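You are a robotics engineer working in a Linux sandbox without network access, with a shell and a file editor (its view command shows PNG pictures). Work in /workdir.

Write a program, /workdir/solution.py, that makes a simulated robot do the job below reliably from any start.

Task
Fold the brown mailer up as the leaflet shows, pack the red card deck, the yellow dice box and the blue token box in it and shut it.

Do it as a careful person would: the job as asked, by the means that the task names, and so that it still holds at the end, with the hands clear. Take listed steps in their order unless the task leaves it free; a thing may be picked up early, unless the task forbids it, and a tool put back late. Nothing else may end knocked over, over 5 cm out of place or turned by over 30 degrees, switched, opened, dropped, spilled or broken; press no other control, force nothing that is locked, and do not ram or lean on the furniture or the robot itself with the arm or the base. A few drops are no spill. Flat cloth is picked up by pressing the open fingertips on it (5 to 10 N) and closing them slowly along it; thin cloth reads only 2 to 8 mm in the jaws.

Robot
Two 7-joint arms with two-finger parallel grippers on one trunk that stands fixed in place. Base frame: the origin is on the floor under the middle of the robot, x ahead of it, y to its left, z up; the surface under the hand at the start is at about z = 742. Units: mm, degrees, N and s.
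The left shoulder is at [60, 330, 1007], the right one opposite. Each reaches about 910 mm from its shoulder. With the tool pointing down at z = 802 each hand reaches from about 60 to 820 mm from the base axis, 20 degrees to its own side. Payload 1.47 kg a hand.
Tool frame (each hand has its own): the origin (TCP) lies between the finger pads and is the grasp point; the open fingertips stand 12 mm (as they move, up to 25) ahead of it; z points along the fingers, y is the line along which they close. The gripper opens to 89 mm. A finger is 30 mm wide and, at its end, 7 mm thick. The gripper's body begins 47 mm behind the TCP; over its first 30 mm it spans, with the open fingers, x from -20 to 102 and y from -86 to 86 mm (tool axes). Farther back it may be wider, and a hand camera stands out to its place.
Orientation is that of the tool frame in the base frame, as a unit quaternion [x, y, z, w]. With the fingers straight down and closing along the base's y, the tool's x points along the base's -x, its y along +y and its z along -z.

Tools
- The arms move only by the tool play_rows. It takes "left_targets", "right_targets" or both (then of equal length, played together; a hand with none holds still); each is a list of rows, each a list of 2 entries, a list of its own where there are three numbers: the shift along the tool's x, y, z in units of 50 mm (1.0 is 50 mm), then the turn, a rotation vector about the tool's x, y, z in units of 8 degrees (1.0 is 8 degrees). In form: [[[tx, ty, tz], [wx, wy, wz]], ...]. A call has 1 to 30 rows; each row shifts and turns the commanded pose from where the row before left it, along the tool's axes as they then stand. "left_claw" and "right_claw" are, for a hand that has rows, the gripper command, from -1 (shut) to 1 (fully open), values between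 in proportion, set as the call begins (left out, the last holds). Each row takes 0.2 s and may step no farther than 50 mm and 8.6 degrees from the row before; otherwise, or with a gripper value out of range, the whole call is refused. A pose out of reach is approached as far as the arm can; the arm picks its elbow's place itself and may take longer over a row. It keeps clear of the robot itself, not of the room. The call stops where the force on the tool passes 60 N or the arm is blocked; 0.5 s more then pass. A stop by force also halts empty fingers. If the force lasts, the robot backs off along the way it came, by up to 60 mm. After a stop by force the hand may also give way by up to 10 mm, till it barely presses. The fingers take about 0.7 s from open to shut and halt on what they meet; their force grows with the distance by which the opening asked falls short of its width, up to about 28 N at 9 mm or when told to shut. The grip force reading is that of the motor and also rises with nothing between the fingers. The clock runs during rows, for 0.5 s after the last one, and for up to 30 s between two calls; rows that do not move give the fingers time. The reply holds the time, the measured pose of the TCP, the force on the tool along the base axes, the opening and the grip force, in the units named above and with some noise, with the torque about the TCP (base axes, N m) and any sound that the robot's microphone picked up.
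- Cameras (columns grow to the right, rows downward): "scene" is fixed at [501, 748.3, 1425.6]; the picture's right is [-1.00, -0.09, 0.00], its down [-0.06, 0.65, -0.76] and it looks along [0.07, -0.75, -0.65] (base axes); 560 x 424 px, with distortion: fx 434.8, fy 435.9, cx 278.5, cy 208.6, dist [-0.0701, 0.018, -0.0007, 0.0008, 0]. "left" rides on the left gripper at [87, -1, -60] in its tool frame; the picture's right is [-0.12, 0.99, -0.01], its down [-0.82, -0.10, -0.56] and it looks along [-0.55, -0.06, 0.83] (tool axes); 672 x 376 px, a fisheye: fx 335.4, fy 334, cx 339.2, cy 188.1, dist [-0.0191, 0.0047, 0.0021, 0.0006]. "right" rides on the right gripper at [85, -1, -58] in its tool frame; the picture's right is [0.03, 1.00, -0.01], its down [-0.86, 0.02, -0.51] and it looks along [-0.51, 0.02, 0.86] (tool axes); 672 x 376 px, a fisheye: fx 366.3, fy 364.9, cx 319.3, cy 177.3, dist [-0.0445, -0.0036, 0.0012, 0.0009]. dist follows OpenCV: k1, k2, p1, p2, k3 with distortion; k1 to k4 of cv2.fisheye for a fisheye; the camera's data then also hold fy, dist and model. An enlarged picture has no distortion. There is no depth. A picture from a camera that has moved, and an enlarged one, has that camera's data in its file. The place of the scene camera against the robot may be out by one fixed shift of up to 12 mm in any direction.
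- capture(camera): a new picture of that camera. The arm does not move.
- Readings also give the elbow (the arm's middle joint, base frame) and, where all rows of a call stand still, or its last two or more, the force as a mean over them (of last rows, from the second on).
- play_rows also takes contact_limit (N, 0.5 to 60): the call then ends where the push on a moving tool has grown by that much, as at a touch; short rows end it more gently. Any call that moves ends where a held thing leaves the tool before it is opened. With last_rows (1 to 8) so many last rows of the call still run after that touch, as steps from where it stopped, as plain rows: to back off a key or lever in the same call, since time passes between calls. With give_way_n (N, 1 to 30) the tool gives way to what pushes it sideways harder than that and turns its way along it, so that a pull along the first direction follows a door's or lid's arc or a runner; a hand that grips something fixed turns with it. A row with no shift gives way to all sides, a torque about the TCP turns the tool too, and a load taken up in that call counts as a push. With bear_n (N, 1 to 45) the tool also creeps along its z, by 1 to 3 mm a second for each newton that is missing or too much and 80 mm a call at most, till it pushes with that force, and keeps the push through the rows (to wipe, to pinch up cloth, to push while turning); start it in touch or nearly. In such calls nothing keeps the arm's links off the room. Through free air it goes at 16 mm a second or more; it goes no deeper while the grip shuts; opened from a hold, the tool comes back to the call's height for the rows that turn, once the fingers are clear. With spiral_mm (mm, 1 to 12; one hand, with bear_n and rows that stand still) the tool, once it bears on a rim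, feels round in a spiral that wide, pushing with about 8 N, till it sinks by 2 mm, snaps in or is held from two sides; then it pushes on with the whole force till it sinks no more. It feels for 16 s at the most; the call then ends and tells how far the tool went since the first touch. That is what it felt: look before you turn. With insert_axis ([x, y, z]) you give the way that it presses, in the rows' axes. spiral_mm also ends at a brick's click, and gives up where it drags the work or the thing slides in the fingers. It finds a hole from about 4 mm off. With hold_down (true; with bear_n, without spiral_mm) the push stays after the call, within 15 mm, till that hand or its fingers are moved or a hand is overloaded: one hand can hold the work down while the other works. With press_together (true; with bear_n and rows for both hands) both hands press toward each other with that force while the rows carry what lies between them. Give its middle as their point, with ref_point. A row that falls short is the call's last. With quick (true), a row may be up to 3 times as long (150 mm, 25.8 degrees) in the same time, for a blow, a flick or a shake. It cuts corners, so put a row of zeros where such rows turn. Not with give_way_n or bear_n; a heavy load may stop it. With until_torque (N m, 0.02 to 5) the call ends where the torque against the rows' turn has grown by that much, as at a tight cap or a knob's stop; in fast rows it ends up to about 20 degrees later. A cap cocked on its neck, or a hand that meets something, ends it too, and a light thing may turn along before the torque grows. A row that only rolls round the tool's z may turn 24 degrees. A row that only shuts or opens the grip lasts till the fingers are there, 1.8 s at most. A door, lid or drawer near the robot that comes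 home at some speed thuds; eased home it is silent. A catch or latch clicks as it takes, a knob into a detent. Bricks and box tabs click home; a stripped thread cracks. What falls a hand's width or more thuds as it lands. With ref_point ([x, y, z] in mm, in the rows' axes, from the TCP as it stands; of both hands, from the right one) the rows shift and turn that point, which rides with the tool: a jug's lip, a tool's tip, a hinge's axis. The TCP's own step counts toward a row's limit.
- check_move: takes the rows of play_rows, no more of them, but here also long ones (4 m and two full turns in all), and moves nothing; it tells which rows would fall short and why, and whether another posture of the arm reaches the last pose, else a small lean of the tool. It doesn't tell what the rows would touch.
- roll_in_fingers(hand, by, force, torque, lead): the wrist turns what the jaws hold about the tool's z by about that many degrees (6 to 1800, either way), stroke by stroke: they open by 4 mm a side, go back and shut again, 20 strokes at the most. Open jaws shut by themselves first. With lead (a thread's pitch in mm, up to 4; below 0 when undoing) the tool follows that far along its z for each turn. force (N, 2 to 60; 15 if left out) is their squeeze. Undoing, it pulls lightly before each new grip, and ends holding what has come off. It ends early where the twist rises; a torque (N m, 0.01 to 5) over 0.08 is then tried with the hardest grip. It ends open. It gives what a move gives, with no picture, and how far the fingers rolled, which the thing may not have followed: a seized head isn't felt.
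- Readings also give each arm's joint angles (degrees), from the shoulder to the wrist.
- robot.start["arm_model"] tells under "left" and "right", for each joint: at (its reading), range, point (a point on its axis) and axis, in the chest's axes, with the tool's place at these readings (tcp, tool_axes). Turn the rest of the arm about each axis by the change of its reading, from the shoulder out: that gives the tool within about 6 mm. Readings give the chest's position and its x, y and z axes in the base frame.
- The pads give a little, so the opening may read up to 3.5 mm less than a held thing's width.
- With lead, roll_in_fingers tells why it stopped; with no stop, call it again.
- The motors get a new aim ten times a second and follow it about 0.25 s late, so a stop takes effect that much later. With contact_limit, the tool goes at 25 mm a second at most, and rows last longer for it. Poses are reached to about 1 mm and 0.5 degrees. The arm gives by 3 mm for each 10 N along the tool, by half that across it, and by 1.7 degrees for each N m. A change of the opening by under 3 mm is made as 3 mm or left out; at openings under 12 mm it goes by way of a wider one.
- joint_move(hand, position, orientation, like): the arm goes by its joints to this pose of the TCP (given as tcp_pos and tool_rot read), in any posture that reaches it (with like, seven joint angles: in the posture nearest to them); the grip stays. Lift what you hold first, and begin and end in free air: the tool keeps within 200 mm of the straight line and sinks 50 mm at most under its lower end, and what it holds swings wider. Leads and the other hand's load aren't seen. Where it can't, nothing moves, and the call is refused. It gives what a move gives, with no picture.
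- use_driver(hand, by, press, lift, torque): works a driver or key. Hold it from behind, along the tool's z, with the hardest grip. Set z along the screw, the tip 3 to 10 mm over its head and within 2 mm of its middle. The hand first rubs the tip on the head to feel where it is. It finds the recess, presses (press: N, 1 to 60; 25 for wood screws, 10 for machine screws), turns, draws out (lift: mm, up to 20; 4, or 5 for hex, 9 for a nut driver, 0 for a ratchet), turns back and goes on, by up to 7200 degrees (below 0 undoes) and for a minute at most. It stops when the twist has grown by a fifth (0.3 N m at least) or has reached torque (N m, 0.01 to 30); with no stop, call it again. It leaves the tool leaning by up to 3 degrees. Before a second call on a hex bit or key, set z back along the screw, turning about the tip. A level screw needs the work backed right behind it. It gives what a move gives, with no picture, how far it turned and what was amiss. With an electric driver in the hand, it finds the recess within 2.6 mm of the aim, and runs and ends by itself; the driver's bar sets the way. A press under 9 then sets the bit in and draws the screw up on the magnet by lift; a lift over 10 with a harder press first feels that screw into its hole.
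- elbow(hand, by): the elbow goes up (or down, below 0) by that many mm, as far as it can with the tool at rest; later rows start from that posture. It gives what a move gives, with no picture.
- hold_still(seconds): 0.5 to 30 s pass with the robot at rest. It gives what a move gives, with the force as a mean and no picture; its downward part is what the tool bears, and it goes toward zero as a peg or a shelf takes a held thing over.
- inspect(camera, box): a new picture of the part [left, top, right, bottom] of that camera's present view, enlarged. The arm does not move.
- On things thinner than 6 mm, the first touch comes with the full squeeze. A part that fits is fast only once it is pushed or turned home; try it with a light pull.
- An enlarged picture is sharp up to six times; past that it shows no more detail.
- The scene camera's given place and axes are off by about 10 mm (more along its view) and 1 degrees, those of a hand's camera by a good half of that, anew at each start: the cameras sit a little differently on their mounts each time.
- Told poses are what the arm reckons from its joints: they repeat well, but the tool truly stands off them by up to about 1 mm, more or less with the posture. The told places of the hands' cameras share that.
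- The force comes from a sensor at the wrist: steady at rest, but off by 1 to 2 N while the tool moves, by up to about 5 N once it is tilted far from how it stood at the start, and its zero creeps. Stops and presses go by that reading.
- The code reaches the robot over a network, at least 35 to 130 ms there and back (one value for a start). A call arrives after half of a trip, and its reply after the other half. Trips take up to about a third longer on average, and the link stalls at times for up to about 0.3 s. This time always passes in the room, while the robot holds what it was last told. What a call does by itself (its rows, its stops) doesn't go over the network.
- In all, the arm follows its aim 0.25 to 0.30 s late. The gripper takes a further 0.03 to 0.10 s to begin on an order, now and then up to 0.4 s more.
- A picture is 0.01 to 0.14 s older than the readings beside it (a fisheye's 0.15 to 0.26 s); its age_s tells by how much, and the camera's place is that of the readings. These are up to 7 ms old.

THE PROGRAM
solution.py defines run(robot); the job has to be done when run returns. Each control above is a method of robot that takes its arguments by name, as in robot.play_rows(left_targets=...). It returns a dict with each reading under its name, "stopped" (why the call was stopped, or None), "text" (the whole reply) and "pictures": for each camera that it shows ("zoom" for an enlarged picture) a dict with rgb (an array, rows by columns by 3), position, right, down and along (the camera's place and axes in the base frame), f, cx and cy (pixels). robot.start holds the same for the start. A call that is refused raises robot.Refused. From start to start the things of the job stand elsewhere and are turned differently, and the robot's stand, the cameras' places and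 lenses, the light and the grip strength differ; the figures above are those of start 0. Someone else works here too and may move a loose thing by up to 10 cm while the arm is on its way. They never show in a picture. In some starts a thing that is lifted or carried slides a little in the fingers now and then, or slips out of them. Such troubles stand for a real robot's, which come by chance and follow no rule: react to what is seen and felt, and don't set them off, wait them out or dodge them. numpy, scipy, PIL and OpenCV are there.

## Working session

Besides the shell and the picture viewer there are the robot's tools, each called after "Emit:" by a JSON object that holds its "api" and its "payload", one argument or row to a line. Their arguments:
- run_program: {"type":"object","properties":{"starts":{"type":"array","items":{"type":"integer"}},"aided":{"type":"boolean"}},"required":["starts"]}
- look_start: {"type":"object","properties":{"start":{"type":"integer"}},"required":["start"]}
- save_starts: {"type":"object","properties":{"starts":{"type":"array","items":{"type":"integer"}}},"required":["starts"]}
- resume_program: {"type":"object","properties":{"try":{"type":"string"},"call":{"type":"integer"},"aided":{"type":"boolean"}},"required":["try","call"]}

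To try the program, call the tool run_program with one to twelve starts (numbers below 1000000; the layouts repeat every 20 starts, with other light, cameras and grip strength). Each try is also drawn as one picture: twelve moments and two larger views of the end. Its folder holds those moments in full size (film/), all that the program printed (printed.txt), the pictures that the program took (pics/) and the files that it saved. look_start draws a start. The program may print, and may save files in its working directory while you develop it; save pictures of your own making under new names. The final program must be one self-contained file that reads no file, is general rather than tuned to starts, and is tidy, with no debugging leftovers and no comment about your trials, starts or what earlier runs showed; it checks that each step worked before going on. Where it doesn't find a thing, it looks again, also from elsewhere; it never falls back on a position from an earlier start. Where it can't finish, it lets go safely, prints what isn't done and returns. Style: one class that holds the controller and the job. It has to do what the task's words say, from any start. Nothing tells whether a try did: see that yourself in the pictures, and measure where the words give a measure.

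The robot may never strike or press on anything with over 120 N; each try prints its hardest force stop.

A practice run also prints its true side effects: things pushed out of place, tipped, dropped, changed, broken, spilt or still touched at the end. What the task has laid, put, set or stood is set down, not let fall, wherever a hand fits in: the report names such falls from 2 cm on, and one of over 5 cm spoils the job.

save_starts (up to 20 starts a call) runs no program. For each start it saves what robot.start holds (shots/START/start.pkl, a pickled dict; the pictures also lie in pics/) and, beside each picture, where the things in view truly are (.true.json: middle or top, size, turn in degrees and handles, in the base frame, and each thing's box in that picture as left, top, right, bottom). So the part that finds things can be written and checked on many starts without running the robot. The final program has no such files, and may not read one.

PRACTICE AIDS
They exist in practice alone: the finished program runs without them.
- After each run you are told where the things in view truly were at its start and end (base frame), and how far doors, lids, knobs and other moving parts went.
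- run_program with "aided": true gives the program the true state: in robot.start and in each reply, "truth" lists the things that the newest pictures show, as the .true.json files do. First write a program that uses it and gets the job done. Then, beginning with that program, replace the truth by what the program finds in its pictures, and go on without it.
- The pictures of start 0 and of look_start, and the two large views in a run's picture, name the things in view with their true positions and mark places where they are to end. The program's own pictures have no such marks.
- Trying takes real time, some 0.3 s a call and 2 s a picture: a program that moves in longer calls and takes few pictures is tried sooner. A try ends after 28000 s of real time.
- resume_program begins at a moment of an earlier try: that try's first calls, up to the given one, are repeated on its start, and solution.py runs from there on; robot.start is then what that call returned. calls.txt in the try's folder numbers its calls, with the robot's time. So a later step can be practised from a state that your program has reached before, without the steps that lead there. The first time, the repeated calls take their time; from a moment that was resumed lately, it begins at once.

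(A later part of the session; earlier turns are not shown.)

```bash
cd /workdir && cp solution.py sol_088.py && cat head.py ctl.py
```

```text
"""Folds the brown mailer as its leaflet shows, packs the three boxes in it and shuts it.

The mailer's frame has its origin on the table under the middle of the base panel, X toward the lid, Y to
the left. A hinged model of the blank, fitted to its outline in the pictures, tells where that frame is and
how far each crease stands folded.
"""
import re

import cv2
import numpy as np
from scipy.spatial.transform import Rotation as Rot

LEFT, RIGHT = 1, -1
NAME = {LEFT: 'left', RIGHT: 'right'}
END = {-1: 'front', 1: 'back'}
SIDE = ('outer wall', 'wall top', 'inner wall')
X, Y, Z = np.eye(3)
TIP = np.array([0.0, 0.0, 25.0])  # the shut fingertips in the tool frame
POSTURE = [-91, 50, 116, 133, -44, 76, 2]  # joints of either arm, elbow out, from which postures are sought
SHOULDER = np.array([60.0, 330.0, 1007.0])  # the left one
ELBOW_ROOM = 540.0  # how far to the right of robot and work the elbow may go
ELBOW_FOLD = 172.0  # the elbow's angle at which the wrist comes too near the shoulder
STRIDE = 56.0  # the opening with which the fingers straddle lid and tuck flap
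PLACE = {'x': 15, 'y': 15, 'turn': 8}  # what a look leaves free, and how far it may be out
MAILER = 'brown mailer'
# The things to pack, from the bottom of the stack up, with their rough sizes.
ITEMS = {'red card deck': (91, 58, 16), 'yellow dice box': (84, 36, 16), 'blue token box': (73, 50, 16)}
# Colours as (least hue, most hue, least strength, most strength) of the log colour ratios against grey.
COLOURS = {MAILER: (32, 74, 0.14, 0.6), 'red card deck': (-15, 27, 0.4, 3),
           'blue token box': (-155, -105, 0.3, 3), 'yellow dice box': (68, 95, 0.6, 3)}


def V(*a):
    return np.array(a, float)


def sin(deg):
    return np.sin(np.radians(deg))


def cos(deg):
    return np.cos(np.radians(deg))


def tan(deg):
    return np.tan(np.radians(deg))


def unit(v):
    return np.asarray(v, float) / np.maximum(np.linalg.norm(v, axis=-1, keepdims=True), 1e-9)


def turn(axis, deg):
    return cv2.Rodrigues(unit(axis) * np.radians(deg))[0]


def aim(z, x):
    """Tool axes with the fingers along z and the camera as near to x as that allows."""
    z = unit(z)
    x = unit(x - z * (x @ z))
    return np.column_stack([x, np.cross(z, x), z])


def lean(side, camera, out=0.0, near=0.0):
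    """Fingers down, then the wrist leant out to the hand's side and toward the robot."""
    return turn(Y, -near) @ turn(X, -side * out) @ aim(-Z, camera)


def span(a, b, step):
    """Even steps from a to b, both included."""
    return np.linspace(a, b, int(np.ceil(np.linalg.norm(np.subtract(b, a)) / step)) + 1)


def setback(opening):
    """How far the fingertips stand behind their shut place at this opening."""
    return 55.0 - np.sqrt(55.0 ** 2 - (opening / 2 - 9.0) ** 2)


def stand_off(normal, R):
    """How far the middle of the shut fingertips stays from the mid-plane of a card that they touch."""
    x, y, z = np.abs(normal @ R)
    return 1.5 + 9.5 * x + 5.5 * (np.hypot(x, z) - z) + 7 * y


def oblong(x0, x1, y0, y1):
    return V((x0, y0, 0), (x1, y0, 0), (x1, y1, 0), (x0, y1, 0))


def table_grid(height, pixel):
    """Points of a level plane in the base frame, as far as the work can lie."""
    return np.stack(np.meshgrid(np.arange(150, 1150, pixel), np.arange(-750, 750, pixel), [height], indexing='ij'), -1)[:, :, 0]


def gripper_balls(opening):
    """Balls (x, y, z, radius) that fill the gripper and its camera, in the tool frame."""
    g, tip = opening / 2, TIP[2] - setback(opening)
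    rods = [((0, -25, -67, 20), (0, 25, -67, 20)), ((0, -15, -110, 36), (0, 15, -110, 36)),
            ((0, 0, -135, 42), (0, 0, -265, 42)), ((93, 0, -70, 21), (35, 0, -118, 9))]
    for s in (1, -1):
        rods += [((x, s * (g + 3.5), tip - 3.5, 3.5), (x, s * (g + 6), tip - 38, 5)) for x in (-11, -4, 4, 11)]
        for x in (-7, 7):
            root, knuckle = (x, s * (g + 10), tip - 42, 8), (x, s * (g + 34), tip - 61, 9)
            rods += [(root, knuckle), (knuckle, (x, s * 42, -85, 12)), (root, (x, s * 20, -75, 8))]
    return np.vstack([span(a, b, 1.2 * a[3]) for a, b in rods])


def blank(L, W, H):
    """The panels of the flat blank: name -> (parent, point on the crease, way out from it, outline)."""
    panels = {}

    def add(name, parent, point, out, outline):
        """The outline is given as (distance out from the crease, place along it); half of it if mirrored."""
        if min(along for _, along in outline) > 0 and not name.endswith(('ear', 'wing')):
            outline = outline + [(d, -along) for d, along in reversed(outline)]
        across = np.abs(np.cross(Z, out))
        panels[name] = parent, point, out, np.array([point + d * out + along * across for d, along in outline])

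    wall, lid, ear, wing = L / 2 - 3.3, L / 2 - 11.5, 0.455 * W, H - 9.7
    add('base', None, V(W / 2, 0, 1.5), -X, [(0, L / 2), (W, L / 2)])  # it rocks up when the lid outweighs it
    add('front wall', 'base', V(-W / 2, 0, 1.5), -X, [(0, wall), (H - 0.8, wall)])
    add('back wall', 'base', V(W / 2, 0, 1.5), X, [(0, wall), (H, wall)])
    add('lid', 'back wall', V(W / 2 + H, 0, 1.5), X, [(0, lid), (W - 4.5, lid)])
    add('tuck flap', 'lid', V(1.5 * W + H - 4.5, 0, 1.5), X,
        [(0, lid - 4.8)] + [(H - 28 + 22 * sin(a), lid - 26.8 + 22 * cos(a)) for a in (0, 30, 60, 90)])
    for s, side in NAME.items():
        add(f'{side} outer wall', 'base', V(0, s * L / 2, 1.5), s * Y, [(0, W / 2 + 1.3), (H, W / 2 + 1.3)])
        add(f'{side} wall top', f'{side} outer wall', V(0, s * (L / 2 + H), 1.5), s * Y, [(0, W / 2 - 4), (6.7, W / 2 - 4)])
        add(f'{side} inner wall', f'{side} wall top', V(0, s * (L / 2 + H + 6.7), 1.5), s * Y,
            [(0, W / 2 - 4), (H - 2.7, W / 2 - 6.5)])
        add(f'{side} lid wing', 'lid', V(W / 2 + H, s * lid, 1.5), s * Y,
            [(f * wing, 3 + 0.42 * W * f ** 2.15) for f in (0, 0.3, 0.55, 0.8, 1)] + [(wing, 0.8 * W - 10), (0, W - 10.7)])
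        for e, end in END.items():
            add(f'{side} {end} ear', f'{end} wall', V(e * W / 2, s * wall, 1.5), s * Y,
                [(0, e * 1.5), (ear, e * 1.5), (ear, e * (H - 19)), (ear / 2, e * (H - 3.7)), (0, e * (H - 3))])
    return panels


def folded(state):
    """The corners and the inner normal of each panel, with the creases as the state has them."""
    moves, out = {None: (np.eye(3), np.zeros(3))}, {}
    for name, (parent, point, way, outline) in blank(state['L'], state['W'], state['H']).items():
        R, t = moves[parent]
        Q = R @ turn((way[1], -way[0], 0), state.get(name, 0.0))
        moves[name] = Q, R @ point + t - Q @ point
        out[name] = outline @ Q.T + moves[name][1], Q[:, 2]
    return out


def sample(image, uv):
    uv = np.asarray(uv, np.float32)
    return cv2.remap(image, uv.reshape(-1, uv.shape[-2], 2), None, cv2.INTER_LINEAR).reshape(uv.shape[:-1] + image.shape[2:])


class Job:
    """The controller of both arms, the sight of the work, and the steps of the job."""

    def __init__(self, robot):
        self.robot = robot
        self.now = robot.start
        self.arms = robot.start['arm_model']
        # First guesses, which only aim the cameras: the survey measures them all.
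        self.state = {'x': 500.0, 'y': 0.0, 'turn': 0.0, 'table': 742.0, 'L': 200.0, 'W': 116.0, 'H': 70.0}
        self.grey, self.aimed, self.packed = {}, {}, []
        self.locked = ['base']  # the panels that cannot move any more
        self.edge, self.home = None, self.origin
        self.holder = None  # the hand that holds the front wall
        self.trusted = {'scene', *NAME.values()}  # the cameras whose pictures count
        self.carrying = False
        self.heard = ''
        self.sync(LEFT, RIGHT)

    L = property(lambda self: self.state['L'])
    W = property(lambda self: self.state['W'])
    H = property(lambda self: self.state['H'])
    table = property(lambda self: self.state['table'])
    walled = property(lambda self: all(f'{side} inner wall' in self.locked for side in NAME.values()))
    origin = property(lambda self: V(self.state['x'], self.state['y'], self.table))
    axes = property(lambda self: turn(Z, self.state['turn']))

    # ---- controller: poses are (place of the shut fingertips, tool axes) in the mailer's frame

    def call(self, control, **arguments):
        self.now = getattr(self.robot, control)(**arguments)
        self.heard += ' '.join(re.findall('heard: .*', self.now['text']))

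    def read(self, hand, what):
        return np.array(self.now[f'{NAME[hand]}_{what}'], float)

    def sync(self, *hands):
        for hand in hands:
            self.aimed[hand] = self.read(hand, 'tcp_pos'), Rot.from_quat(self.read(hand, 'tool_rot')).as_matrix()

    def local(self, p, R):
        return self.axes.T @ (p - self.origin), self.axes.T @ R

    def world(self, p, R):
        """The TCP and the tool's axes in the base frame."""
        return self.origin + self.axes @ (p - R @ TIP), self.axes @ R

    def pose(self, hand):
        p, R = self.aimed[hand]
        return self.local(p + R @ TIP, R)

    def tip(self, hand):
        R = Rot.from_quat(self.read(hand, 'tool_rot')).as_matrix()
        return self.local(self.read(hand, 'tcp_pos') + R @ TIP, R)[0]

    def go(self, paths, claws=None, step=40.0, still=0, **options):
        """Play the hands through their waypoints together. True if they got to the end."""
        paths = {h: [p] if isinstance(p, tuple) else list(p) for h, p in paths.items()}
        last = {h: self.pose(h) for h in paths}
        dense = {h: [] for h in paths}
        for i in range(max(map(len, paths.values()))):
            goal = {h: path[min(i, len(path) - 1)] for h, path in paths.items()}
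            spin = {h: Rot.from_matrix(last[h][1].T @ goal[h][1]).as_rotvec() for h in paths}
            n = int(np.ceil(max(max(np.linalg.norm(goal[h][0] - last[h][0]) / step,
                                    np.degrees(np.linalg.norm(spin[h])) / 8.3, 0.1) for h in paths)))
            for h in paths:
                for f in np.arange(1, n + 1) / n:
                    R = last[h][1] @ Rot.from_rotvec(spin[h] * f).as_matrix()
                    dense[h].append(self.world(last[h][0] + (goal[h][0] - last[h][0]) * f, R))
            last = goal
        dense = {h: poses + poses[-1:] * still for h, poses in dense.items()}
        first = 0
        while first < max(map(len, dense.values())):
            call = dict(options)
            for h, poses in dense.items():
                rows = []
                for q, Q in poses[first:first + 30]:
                    p, R = self.aimed[h]
                    rows.append([(R.T @ (q - p) / 50).tolist(),
                                 (Rot.from_matrix(R.T @ Q).as_rotvec(degrees=True) / 8).tolist()])
                    self.aimed[h] = q, Q
                call[f'{NAME[h]}_targets'] = rows
                if claws and h in claws:
                    call[f'{NAME[h]}_claw'] = float(np.clip(claws[h] / 44.5 - 1, -1, 1))
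            self.call('play_rows', **call)
            if self.now['stopped'] or 'out of reach' in self.now['text']:
                self.sync(*paths)
                parted = re.search(r'row (\d+) \((\w+).*left the tool', self.now['stopped'] or '')
                if not parted or self.carrying or parted[2] == NAME.get(self.holder):
                    return False
                first += int(parted[1]) - 1  # the fingers only came off card that they had touched
                return self.go({h: [self.local(p + R @ TIP, R) for p, R in poses[first:]]
                                for h, poses in dense.items()}, **options)
            first += 30
        return True

    def move(self, paths, claws=None, **options):
        """A move through free air, which has to get there."""
        if not self.go(paths, claws, still=1, **options):
            raise RuntimeError(f"a move fell short ({self.now['stopped'] or 'out of reach'})")
        self.sync(*paths)

    def shifted(self, hand, by):
        p, R = self.pose(hand)
        return p + by, R

    def grip(self, hand, opening):
        self.go({hand: self.pose(hand)}, {hand: opening})

    def wait(self, seconds):
        end = self.now['time'] + seconds
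        while self.now['time'] < end - 0.2:
            self.call('hold_still', seconds=max(0.5, end - self.now['time']))

    def bear(self, hand, newtons, way=-Z):
        """Press and stay so while the other hand works."""
        down = self.pose(hand)[1].T @ unit(way)
        self.go({hand: self.pose(hand)}, still=5, bear_n=newtons, hold_down=True, insert_axis=down.tolist())
        self.sync(hand)

    def skeleton(self, hand, joints):
        """The TCP, the tool's axes and each joint's point and axis at these joint angles (base frame)."""
        arm = self.arms[NAME[hand]]
        R, t, points, axes = np.eye(3), V(*self.now['chest position']), [], []
        for point, axis, angle in zip(arm['point'], arm['axis'], joints - V(*arm['at'])):
            points.append(R @ point + t)
            axes.append(R @ unit(axis))
            R = R @ turn(axis, angle)
            t = points[-1] - R @ point
        return R @ arm['tcp'] + t, R @ np.transpose(arm['tool_axes']), np.array(points), np.array(axes)

    def follow(self, hand, joints, pose, swivel=None):
        """The joints with which the arm gets to a pose, moving least or swinging its elbow out by an angle.

        Also how much room it keeps on the way: to its joints' ends, to a stretched or locked posture, to the side.
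        """
        tcp, R = self.world(*pose)
        first, start = self.skeleton(hand, joints)[:2]
        spin, room = Rot.from_matrix(R @ start.T).as_rotvec(), []
        low, high = np.transpose(self.arms[NAME[hand]]['range'])
        n = 15 if swivel is not None else int(max(np.linalg.norm(tcp - first) / 40, np.linalg.norm(spin) / 0.15)) + 1
        for f in np.minimum(np.arange(1, 1.6 * n + 1) / n, 1):
            p, Q, points, axes = self.skeleton(hand, joints)
            miss = np.r_[(first + f * (tcp - first) - p) / 300, cv2.Rodrigues(cv2.Rodrigues(f * spin)[0] @ start @ Q.T)[0][:, 0]]
            J = np.vstack([np.cross(axes, p - points).T / 300, axes.T])
            room.append(min(*(joints - low), *(high - joints), ELBOW_FOLD - joints[3], 150 * np.linalg.svd(J, compute_uv=False)[-1],
                            (points[3:5, 1].min() - min(self.home[1], 0) + ELBOW_ROOM) / 2))
            if swivel is not None:
                reach = unit(points[4] - points[1])
                out = hand * unit(np.cross(Z, reach))
                swing = cos(swivel) * out - sin(swivel) * hand * np.cross(reach, out)
                miss = np.r_[miss, -f * ((points[3] - points[1]) @ swing) / 400]
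                J = np.vstack([J, np.cross(axes, points[3] - points) @ swing * (np.arange(7) < 3) / 400])
            joints = joints + np.degrees(J.T @ np.linalg.solve(J @ J.T + 2e-3 * np.eye(len(J)), miss))
        return joints, (min(room) if swivel is None else room[-1]) - 1000 * np.abs(miss[:6]).max()

    def plan(self, hand, path, swivel=30):
        """The posture for a path's first pose from which the arm follows the rest best: (its merit, its joints)."""
        found = []
        for change in (0, 12, -12, 24, -24, 36, -40, -60):
            like, least = joints, _ = self.follow(hand, V(*POSTURE), path[0], swivel + change)
            for pose in path[1:]:
                joints, room = self.follow(hand, joints, pose)
                least = min(least, room)
            found.append((min(least, 15) - abs(change) / 10, like.tolist()))
            if least > 15:
                break
        return max(found)

    def travel(self, hand, pose, then=(), swivel=30, tries=3):
        """Go by the joints through free air, into a posture that suits the poses to come."""
        like = self.plan(hand, [pose, *then], swivel)[1]
        if np.abs(like - self.read(hand, 'joint angles')).max() > 2:
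            tcp, R = self.world(*pose)
            try:
                self.call('joint_move', hand=NAME[hand], position=tcp.tolist(), like=like,
                          orientation=Rot.from_matrix(R).as_quat().tolist())
            except self.robot.Refused:  # aim higher and farther out, where the arm is less cramped
                if tries == 1:
                    raise
                p = pose[0] + 20 * unit(self.from_shoulder(hand, pose[0])) + 30 * Z
                self.travel(hand, (p, pose[1]), [pose, *then], swivel - 10, tries - 1)
            self.sync(hand)

    def approach(self, hand, path, opening, then=(), swivel=30):
        """Travel to a path's first pose and move along the rest of it."""
        self.travel(hand, path[0], [*path[1:], *then], swivel)
        self.move({hand: path[1:]}, {hand: opening})

    def rest(self, *hands):
        for hand in sorted(hands, key=lambda h: -h * self.origin[1]):
            p, R = self.rest_pose(hand)
            if np.linalg.norm(self.tip(hand) - p) > 25 or np.abs(self.pose(hand)[1] - R).max() > 0.1:
                self.travel(hand, (p, R))

    def rest_pose(self, hand):
        """Where the hand waits, with its camera overlooking the work."""
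        p = V(np.clip(self.origin[0] - 90, 410, 520), np.clip(self.origin[1] + hand * 210, -350, 350), self.table + 320)
        return self.local(p, aim(-Z, -X - hand * 0.25 * Y))

    def from_shoulder(self, hand, p):
        return (p - self.axes.T @ (SHOULDER * V(1, hand, 1) - self.origin)) * V(1, 1, 0)
```

```bash
cd /workdir && cat see.py tail.py dev.py
```

```text
    # ---- seeing

    def balls(self, hand):
        """Balls (x, y, z, radius) that hold the arm and its gripper, in the base frame."""
        points = self.skeleton(hand, self.read(hand, 'joint angles'))[2]
        R = Rot.from_quat(self.read(hand, 'tool_rot')).as_matrix()
        grip = gripper_balls(self.read(hand, 'opening')) + V(0, 0, 0, 3)
        grip[:, :3] = grip[:, :3] @ R.T + self.read(hand, 'tcp_pos')
        arm = [span((*points[i], r), (*points[j], r), 40) for i, j, r in ((1, 3, 85), (3, 4, 100), (4, 6, 80))]
        return np.vstack([grip] + arm)

    def project(self, view, points, state=None):
        """Pixels of points of the base frame, with the camera's mounting error taken out."""
        state = state or self.state
        fix = V(*[state.get((view['camera'], i), 0.0) for i in range(6)])
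        d = ((points - view['position']) @ view['axes'] - fix[:3]) @ cv2.Rodrigues(np.radians(fix[3:]))[0]
        xy = d[..., :2] / np.maximum(d[..., 2:], 1e-3)
        r, k = np.linalg.norm(xy, axis=-1, keepdims=True) + 1e-9, view.get('dist')
        if view.get('model') == 'fisheye':
            t = np.arctan(r)
            xy = xy * t * np.polyval([k[3], k[2], k[1], k[0], 1], np.minimum(t, 1.25) ** 2) / r
        elif k is not None:
            xy = xy * np.polyval([k[4], k[1], k[0], 1], np.minimum(r * r, 1.5))
        return np.clip(xy * (view['f'], view.get('fy', view['f'])) + (view['cx'], view['cy']), -5e3, 5e3)

    def view(self, camera, pictures):
        """A picture with the things' colours and the robot's own parts marked in it."""
        kind = 'zoom' if 'zoom' in pictures else camera
        view = dict(pictures[kind], camera=camera)
        view['axes'] = np.column_stack([view['right'], view['down'], view['along']])
        rgb = view['smooth'] = cv2.GaussianBlur(view['rgb'].astype(np.float32), (0, 0), 0.8) + 12
        ratios = -np.diff(np.log(rgb))
        if kind not in self.grey:
            plain = ratios[(rgb.max(2) > 60) & (np.abs(ratios).sum(2) < 0.6)]
            self.grey[kind] = np.median(plain[plain.sum(1) < np.percentile(plain.sum(1), 20) + 0.25], 0)
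        a, b = np.moveaxis(ratios - self.grey[kind], 2, 0)
        hue, strength = np.degrees(np.arctan2(b, a)), np.hypot(a, b)
        for thing, (low, high, weak, strong) in COLOURS.items():
            mask = ((hue > low) & (hue < high) & (strength > weak) & (strength < strong)).astype(np.uint8)
            if thing in ITEMS:  # fill in their labels
                joined = cv2.morphologyEx(mask, cv2.MORPH_CLOSE, np.ones((5, 5)))
                for contour in cv2.findContours(joined, cv2.RETR_EXTERNAL, cv2.CHAIN_APPROX_SIMPLE)[0]:
                    cv2.fillConvexPoly(mask, cv2.convexHull(contour), 1)
            view[thing] = mask.astype(np.float32)
        free = (rgb.max(2) > 18).astype(np.uint8)
        for ring in self.robot_outlines(view):
            cv2.fillPoly(free, [ring.astype(np.int32)], 0)
        view['free'] = cv2.erode(free, np.ones((5, 5)), borderValue=0).astype(np.float32) * (camera in self.trusted)
        return view

    def robot_outlines(self, view):
        """The outlines, in a view, of the balls that hold the arms, without the camera's own housing."""
        middles, radii = np.hsplit(np.vstack([self.balls(hand) for hand in NAME]), [3])
        way, distances = unit(middles - view['position']), np.linalg.norm(middles - view['position'], axis=1, keepdims=True)
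        half, across = np.arcsin(np.minimum(radii / distances, 0.9)), unit(np.cross(way, view['down']))
        rings = [middles + distances * np.tan(half) * (cos(a) * across + sin(a) * np.cross(way, across)) for a in range(0, 360, 20)]
        in_sight = (np.arccos(way @ unit(view['along'])) - half[:, 0] < 1.2) & (distances[:, 0] > 45)
        return self.project(view, np.stack(rings, 1)[in_sight])

    def corners(self, state, thing=MAILER):
        """The corners of a thing's panels in the base frame: [face, corner, xyz]. A box is one thick panel."""
        if thing in ITEMS:
            x, y, a, floor, *size = (state[thing, n] for n in ('x', 'y', 'turn', 'floor', 'L', 'W', 'H'))
            cube = oblong(-0.5, 0.5, -0.5, 0.5) + V([Z], [0 * Z])
            return cube * size @ turn(Z, a).T + V(x, y, state['table'] + floor)
        panels = folded(state).values()
        faces = np.array([np.vstack([c + side * 1.5 * n for c, n in panels]) for side in (1, -1)])
        return faces @ turn(Z, state['turn']).T + V(state['x'], state['y'], state['table'])

    def rims(self, thing=MAILER):
        """Weights that turn the corners into points round each panel; each point's panel; which are no corners."""
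        weights, owners, on_edge, first = [], [], [], 0
        outlines = self.corners(self.state, thing)[:1] if thing in ITEMS else [c for c, _ in folded(self.state).values()]
        eye = np.eye(sum(map(len, outlines)))
        for k, outline in enumerate(outlines):
            for i in range(len(outline)):
                j = (i + 1) % len(outline)
                n = int(np.linalg.norm(outline[j] - outline[i]) / 7) + 1
                weights += [eye[first + i] * (1 - f) + eye[first + j] * f for f in np.arange(n) / n]
                owners += [k] * n
                on_edge += [False] + [True] * (n - 1)
            first += len(outline)
        return np.array(weights), np.array(owners), np.array(on_edge), thing

    def outline(self, view, state, rims):
        """The model drawn into a view: its mask, and the points on its silhouette with their face and normal."""
        weights, owners, on_edge, thing = rims
        uv = self.project(view, weights @ self.corners(state, thing), state)
        mask, normals = np.zeros(view['free'].shape, np.uint8), np.zeros_like(uv[0])
        for k in range(owners[-1] + 1):
            loops = uv[:, owners == k]
            for loop in loops:
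                cv2.fillPoly(mask, [np.round(loop * 8).astype(np.int32)], 1, shift=3)
            loop = loops.mean(0)
            way = np.sign(cv2.contourArea(loop.astype(np.float32), oriented=True))
            normals[owners == k] = unit(np.roll(loop, -1, 0) - np.roll(loop, 1, 0))[:, ::-1] * (way, -way)
        face = ((uv[1] - uv[0]) * normals).sum(1) > 0
        uv = np.where(face[:, None], uv[1], uv[0])
        mask = mask.astype(np.float32)
        keep = on_edge & (sample(mask, uv + V(2.5, 5)[:, None, None] * normals).max(0) < 0.3)
        keep &= sample(view['free'], uv + V(-3, 3)[:, None, None] * normals).min(0) > 0.9
        return mask, np.flatnonzero(keep), face[keep].astype(int), uv[keep], normals[keep]

    @staticmethod
    def borders(view, inside, uv, normals, reach):
        """How far along each normal the picture passes from inside to outside; nan where it does not."""
        steps = np.arange(-reach - 3, reach + 4)
        line = uv[:, None] + steps[:, None] * normals[:, None]
        inside, rgb = sample(inside, line), sample(view['smooth'], line)
        thing, ground = (unit((rgb * part[..., None]).sum(1)) for part in (inside, 1 - inside))
        tint = unit(thing - ground * (thing * ground).sum(1, keepdims=True))  # blind to shadows on the ground
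        contrast = (rgb * tint[:, None]).sum(2)
        drop = contrast[:, 2:-4] - contrast[:, 4:-2]
        fits = (inside[:, :-6] > 0.5) & (inside[:, 6:] < 0.5) & (drop > 3)
        fits[:, 1:-1] &= (drop[:, 1:-1] >= drop[:, :-2]) & (drop[:, 1:-1] > drop[:, 2:])
        best = (fits * drop / (1 + np.abs(steps[3:-3]) / 4))[:, 1:-1].argmax(1) + 1
        a, b, c = (drop[np.arange(len(uv)), best + i] for i in (-1, 0, 1))
        return np.where(fits[np.arange(len(uv)), best], steps[best + 3] + 0.5 * (c - a) / np.maximum(2 * b - a - c, 1e-3), np.nan)

    def fit(self, views, free, reaches=(16, 12, 8, 5, 3, 3), thing=MAILER):
        """Fit the free values ({name: how far it may be out}) to a thing's outline. The share that matches."""
        state, rims, names = self.state, self.rims(thing), list(free)
        first, slack = V(*[state.get(n, 0.0) for n in names]), V(*free.values())
        values = first.copy()
        for reach in reaches:
            trials = [{**state, n: v + 0.1} for n, v in zip(names, values)]
            shapes = [rims[0] @ self.corners(trial, thing) for trial in trials]
            misses, slopes = [np.zeros(0)], [np.zeros((0, len(names)))]
            for view in views:
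                _, points, faces, uv, normals = self.outline(view, state, rims)
                if len(points):
                    halo = view['camera'], 'halo'  # how far blur and shadow put every edge outward, in pixels
                    misses.append(self.borders(view, view[thing], uv, normals, reach) - state.get(halo, 0.0))
                    moved = [self.project(view, shape[faces, points], trial) for trial, shape in zip(trials, shapes)]
                    slopes.append(((moved - uv) * normals).sum(2).T / 0.1 + [n == halo for n in names])
            miss, J = np.nan_to_num(np.concatenate(misses), nan=1e3), np.vstack(slopes)
            weight = 0.3 / (1 + (miss / (reach / 2)) ** 2) ** 2
            step = np.linalg.solve((J.T * weight) @ J + np.diag(slack ** -2), J.T @ (weight * miss) + (first - values) / slack ** 2)
            values += step
            state.update(zip(names, values))
        return (np.abs(miss - J @ step) < 2).sum() / max(len(miss), 25)

    def mismatch(self, views, state, rims):
        """How many pixels speak against the model in this state."""
        return sum((np.abs(self.outline(view, state, rims)[0] - view[MAILER]) * view['free']).sum() for view in views)

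    def from_above(self, views, layer, height, pixel):
        """The views' layers laid onto a level plane and averaged; also the plane's points."""
        grid = table_grid(height, pixel)
        total, count = 0.0, 1e-3
        for view in views:
            uv = self.project(view, grid)
            free = sample(view['free'], uv)
            total, count = total + (free.T * sample(layer(view), uv).T).T, count + free
        return (total.T / count.T).T.astype(np.float32), grid

    def find_blank(self, views):
        """Search the table for the flat blank. True if it is there."""
        score, *place = self.search(views, MAILER, [corners for corners, _ in folded(self.state).values()], range(-90, 91, 3), 5.0)
        if score > 0.45:
            self.state.update(zip(PLACE, place))
        return score > 0.45

    def search(self, views, thing, shapes, turns, pixel):
        """Search the whole table for a flat shape in the thing's colour: how well it fits (to 1), x, y and turn."""
        plan, grid = self.from_above(views, lambda view: view[thing], self.table + 12 * (thing in ITEMS), pixel)
        half, found = int(max(np.linalg.norm(shape, axis=1).max() for shape in shapes) / pixel) + 8, []
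        for a in turns:
            inner = np.zeros((2 * half + 1,) * 2, np.float32)
            for shape in shapes:
                cv2.fillPoly(inner, [np.round((shape @ turn(Z, a).T)[:, 1::-1] / pixel + half).astype(np.int32)], 1)
            ring = cv2.dilate(inner, np.ones((13, 13))) - inner
            score = cv2.filter2D(plan, -1, inner / inner.sum() - ring / ring.sum(), borderType=cv2.BORDER_CONSTANT)
            found.append((score.max(), *grid[np.unravel_index(score.argmax(), score.shape)][:2], float(a)))
        return max(found)

    def find_item(self, views, name):
        """Search the table for one of the things to pack, and measure it. True if it is there."""
        size = V(*ITEMS[name])
        shape = oblong(-0.5, 0.5, -0.5, 0.5) * size
        score, *place = self.search(views, name, [shape], range(0, 180, 10), 3.0)
        if score < 0.5:
            return False
        self.state.update({(name, n): value for n, value in zip([*PLACE, 'floor', *'LWH'], [*place, 0.0, *size])})
        free = {(name, n): slack for n, slack in {**PLACE, 'L': 6, 'W': 4, 'H': 0.7}.items()}
        return self.fit(views, free, (10, 8, 5, 3, 3), name) > 0.4

    def find_edge(self, views):
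        """The table's front edge, as its x at y = 0 and its turn."""
        evidence, count = 0.0, 1e-3
        for view in views:
            rgb, grid = self.from_above([view], lambda view: np.log(view['smooth']), self.table, 2.0)
            bare = self.from_above([view], lambda view: 1 - view[MAILER], self.table, 2.0)[0]
            bare = cv2.erode((bare > 0.95).astype(np.float32), np.ones((9, 15)))
            step = cv2.blur(np.roll(rgb, -2, 0) - np.roll(rgb, 2, 0), (15, 1))
            step = np.abs(step.mean(2)) + 4 * np.abs(np.diff(step)).sum(2)
            evidence, count = evidence + bare * step / (step + 0.15), count + bare
        x, y = grid[..., 0], grid[..., 1]
        near, found = np.abs(y - self.origin[1]) < 400, []
        for a in np.arange(-25, 25, 0.4):
            line = np.round((x + np.tan(np.radians(a)) * y)[near] / 2).astype(int).clip(0)
            score = np.bincount(line, evidence[near]) / (np.bincount(line, count[near]) + 100)
            score[:130] = score[int((self.origin[0] + np.tan(np.radians(a)) * self.origin[1]) / 2):] = 0
            found.append((score.max(), 2.0 * score.argmax(), a))
        self.edge = max(found)[1:]

    def pictures(self, *hands):
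        """Views from these hands' cameras and, enlarged round the mailer, from the scene camera."""
        self.wait(0.5)
        centre = self.project(self.scene, self.origin + self.axes @ V(50, 0, 70))
        half = 340 * self.scene['f'] / np.linalg.norm(self.origin - self.scene['position'])
        box = np.clip([centre - half, centre + half], 0, self.scene['free'].shape[::-1]).astype(int).ravel().tolist()
        return [self.capture(NAME[hand]) for hand in hands] + [self.view('scene', self.robot.inspect(camera='scene', box=box)['pictures'])]

    def capture(self, camera):
        return self.view(camera, self.robot.capture(camera=camera)['pictures'])

    def climb(self, views, steps):
        """Change the named values ({name: step}) for as long as the model then covers the card better."""
        rims = self.rims()
        least = self.mismatch(views, self.state, rims)
        for moves in ((1, -1, 2, -2, -4, -6, -8), (0.4, -0.4), (0.15, -0.15)):
            before = np.inf
            while least < before:
                before = least
                for name, step in steps.items():
                    for move in moves[:4] if name in PLACE else moves:
                        trial = {**self.state, name: self.angle(name) + move * step}
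                        cost = self.mismatch(views, trial, rims) if name in PLACE or -60 < trial[name] < 115 else np.inf
                        if cost < least - 30 - 30 * abs(move):
                            least, self.state = cost, trial

    def angle(self, crease):
        return self.state.get(crease, 0.0)

    def scan(self, views):
        """Try every place and turn near the expected one, and take that at which the model lies wholly on card."""
        weights, owners = self.rims()[:2]
        rim = weights @ self.corners(self.state).mean(0) - self.origin
        points = (0.7 * rim + 0.3 * np.array([rim[owners == k].mean(0) for k in owners]))[::5]
        shifts = np.array([(x, y, 0) for x in range(-135, 136, 15) for y in range(-135, 136, 15)])
        against = [cv2.blur(view['free'] * (0.75 - view[MAILER]), (9, 9)) for view in views]
        found = []
        for a in range(-96, 97, 8):
            trials = points @ turn(Z, a).T + self.origin + shifts[:, None]
            cost = sum(sample(layer, self.project(view, trials)).sum(1) for view, layer in zip(views, against))
            found.append((cost.min(), *(self.place() + shifts[cost.argmin()] + a * Z)))
        self.state.update(zip(PLACE, min(found)[1:]))

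    def locate(self, views, creases=(), other=None):
        """Fit the mailer's place and its creases' angles to the views. The share of its outline that matches.

        The named creases may be far from what is expected; `other` is how they stand if the last step failed.
        """
        def refine(guess, anywhere=False):
            self.state = dict(guess)
            if anywhere:
                self.scan(views)
                self.climb(views, {'x': 15, 'y': 15, 'turn': 6})
            self.fit(views, PLACE, (16, 10))
            self.climb(views, {name: 16 for name in creases + ('back wall',) * anywhere if name in loose})
            share = self.fit(views, {**PLACE, **loose})
            return self.mismatch(views, self.state, rims), share, self.state

        loose = {name: 4 for name in folded(self.state) if name not in self.locked}
        rims, guesses = self.rims(), [self.state] + ([{**self.state, **other}] if other else [])
        found = [refine(min(guesses, key=lambda guess: self.mismatch(views, guess, rims)))]
        if found[0][1] < 0.8:
            if 5 < guesses[-1].get('back wall', 0) < 45:
                guesses += [{**guesses[-1], 'back wall': a, 'lid': 0, 'base': rock} for a, rock in ((24, 0), (24, 24), (9, 9))]
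            found += [refine(guess, True) for guess in guesses]
        _, share, self.state = min(found, key=lambda fit: fit[0])
        self.rep_look(views, share)
        return share

    def look(self, *creases, other=None):
        """Find the mailer anew, if need be with the hands out of the way."""
        expected = self.state
        for _ in range(2):
            views = self.pictures(LEFT, RIGHT)
            if self.locate(views, creases, other) > 0.6:
                return views
            self.state = expected
            self.rest(*[hand for hand in NAME if hand != self.holder])
        raise RuntimeError('the mailer is not to be seen')

    def moved(self):
        """Whether the mailer has left the place that the hands were sent to."""
        before = self.state
        if self.locate(self.pictures(LEFT, RIGHT)) < 0.5:
            self.state = before
            return True
        return any(abs(self.state[name] - before[name]) > slack for name, slack in PLACE.items())

    # ---- the whole job

    def steps(self):
        """The steps in the leaflet's order, each with what is still to do from it on."""
        yield 'finding the mailer', self.survey
        yield 'raising the front wall', lambda: self.long_wall('front wall', self.front_wall, 85)
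        yield 'raising the back wall', lambda: self.long_wall('back wall', self.back_wall, 79)
        first, second = self.sides()
        for hand in (second, first):
            yield f'folding the {NAME[hand]} ears', lambda: self.ears(hand)
        for hand in (first, second):
            yield f'rolling the {NAME[hand]} side wall', lambda: self.side_wall(hand)
        yield 'setting the mailer down', lambda: self.set_down(self.pack_place())
        for name in ITEMS:
            yield f'packing the {name}', lambda: self.pack(name)
        for hand in (RIGHT, LEFT):
            yield f'folding the {NAME[hand]} wing', lambda: self.wing(hand)
        yield 'shutting the lid', self.shut

    def back_off(self):
        """Let go of the mailer and lift the hands clear of it."""
        self.holder, self.carrying = None, False
        self.sync(LEFT, RIGHT)
        for hand in NAME:
            if self.tip(hand)[2] < 280:
                self.grip(hand, self.read(hand, 'opening') + 20)
                self.go({hand: self.shifted(hand, -70 * self.pose(hand)[1][:, 2])}, step=10, contact_limit=15)
                p, R = self.pose(hand)
                self.go({hand: (V(*p[:2], 280), R)}, {hand: 0}, step=20)

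    def attempt(self, step):
        """Do a step; where it goes wrong, let go, look afresh and take it up again."""
        for tries_left in (3, 2, 1, 0):
            try:
                return step()
            except (RuntimeError, self.robot.Refused):
                self.rep_trouble()
                self.back_off()
                if not tries_left or self.edge is None:
                    raise
                self.rest(LEFT, RIGHT)
                self.look()

    def run(self):
        for what, step in self.steps():
            try:
                self.attempt(step)
            except (RuntimeError, self.robot.Refused) as trouble:
                print(f'Not done: {what} and all that follows it, because {trouble}.')
                return
        print('Done: the mailer is folded, packed and shut.')


def run(robot):
    Job(robot).run()

import pickle,time
np.set_printoptions(precision=1,suppress=True,linewidth=200)
SH=lambda n:''.join(w[0] for w in n.split()).upper()
class Spy:
    def __init__(s,robot):
        s.robot=robot; s.Refused=robot.Refused; s.truth={}; s.fresh={}; s.n=0; s.start=robot.start; s.note(s.start); s.f=open('log.txt','w')
        if 'arm_model' not in s.start: s.start=dict(s.hold_still(seconds=0.5),arm_model=None)
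    def log(s,*a): print(*a,file=s.f,flush=True)
    def note(s,r,add=False):
        t={t['name'].replace('brown mailer ',''):t for t in r.get('truth',[])}; s.fresh={**s.fresh,**t} if add else t; s.truth.update(t)
    def __getattr__(s,name):
        def f(**kw):
            r=getattr(s.robot,name)(**kw); s.n+=1; s.note(r,name in('capture','inspect'))
            if name in('play_rows','joint_move','hold_still'):
                extra=[l[:100] for l in r['text'].split('\n') if not l.startswith(('left_','right_','time','chest','left joints','right joints','stops so'))]
                if extra: s.log('   #',s.n,extra)
            return r
        return f
class Dev(Job):
    def force(self, hand):
        mean = f'{NAME[hand]}_mean force' in self.now
        return self.axes.T @ self.read(hand, 'mean force' if mean else 'contact_force')
    def ang(s):
        F=s.robot.fresh; m=F.get('brown mailer')
        return ' '.join(f"{SH(n)}={t['now']:.0f}" for n,t in sorted(F.items()) if 'now' in t and abs(t['now'])>1.5 and (abs(t['now']-90)>1.5 or n in('lid','tuck flap')))+(f" M={s.axes.T@(V(*m['centre'])-s.origin)} {m['yaw']+90-s.state['turn']:.0f} t{m['tilt']}" if m else '')
    def rep(s,tag,*hands):
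        s.robot.log(f"[{s.robot.n} {s.now['time']:.0f}s]",tag,*[f"{NAME[h][0]}:{s.tip(h)} f{s.force(h)} o{s.read(h,'opening'):.0f}" for h in hands],s.ang())
    def rep_look(s,views,share):
        F=s.robot.fresh; m=F.get('brown mailer')
        s.robot.log(f"[{s.robot.n} {s.now['time']:.0f}s] LOOK {share:.2f} {s.place()}",f"err{s.place()-V(*m['centre'][:2],m['yaw']+90)}" if m else '',*[f"{SH(n)}={s.angle(n):.0f}"+(f"({F[n]['now']:.0f})" if n in F and abs(F[n]['now']-s.angle(n))>2.5 else '') for n in list(blank(1,1,1))[1:] if min(abs(s.angle(n)),abs(s.angle(n)-90))>2.5 or n in F and abs(F[n]['now']-s.angle(n))>2.5])
        pickle.dump(dict(s.saved(),now={k:v for k,v in s.now.items() if k!='pictures'},truth=F),open(f'look{s.robot.n:03d}.pkl','wb'))
    def rep_items(s,name=None,share=0):
        o=[]
        for n in [name] if name else [n for n in ITEMS if n not in s.packed]:
            e=V(*[s.state.get((n,i),0) for i in('x','y','turn','L','W')]); t=s.robot.fresh.get(n)
            if t: e-=V(*t['centre'][:2],t['yaw'],*t['size'][:2]); e[2]=(e[2]+90)%180-90
            o.append(f"{n[:3]}{' err' if t else ''}{e}")
        s.robot.log(f'[{s.robot.n}] items {share:.2f}',*o)
    def rep_trouble(s):
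        import traceback; s.robot.log(traceback.format_exc(-3)[-400:]); s.rep('RETRY',LEFT,RIGHT); s.robot.log(s.read(1,'joint angles'),s.read(-1,'joint angles'))
    def saved(s):
        d={k:v for k,v in s.__dict__.items() if k not in('robot','now','aimed','scene')}
        d['scene']={k:v for k,v in s.scene.items() if np.size(v)<20}; return d
def run(robot):
    s=Dev(Spy(robot)); t0=time.process_time()
    if SAVED:
        s.__dict__.update(pickle.loads(SAVED)); s.scene['free']=np.zeros((424,560))
    for i,(what,step) in enumerate(s.steps()):
        if not FIRST<=i<=LAST: continue
        s.robot.log('==',i,what,'after call',s.robot.n)
        if i: pickle.dump(s.saved(),open(f'step{i}.pkl','wb'))
        try: s.attempt(step)
        except (RuntimeError,robot.Refused) as e:
            print('TROUBLE',i,what,e); s.rep(f'TROUBLE {e}',LEFT,RIGHT); s.robot.log(s.read(1,'joint angles'),s.read(-1,'joint angles')); s.pictures(LEFT,RIGHT); break
        if i==0: s.robot.log('dims',V(s.L,s.W,s.H,s.table),V(*s.edge))
    print('cpu',round(time.process_time()-t0))
```

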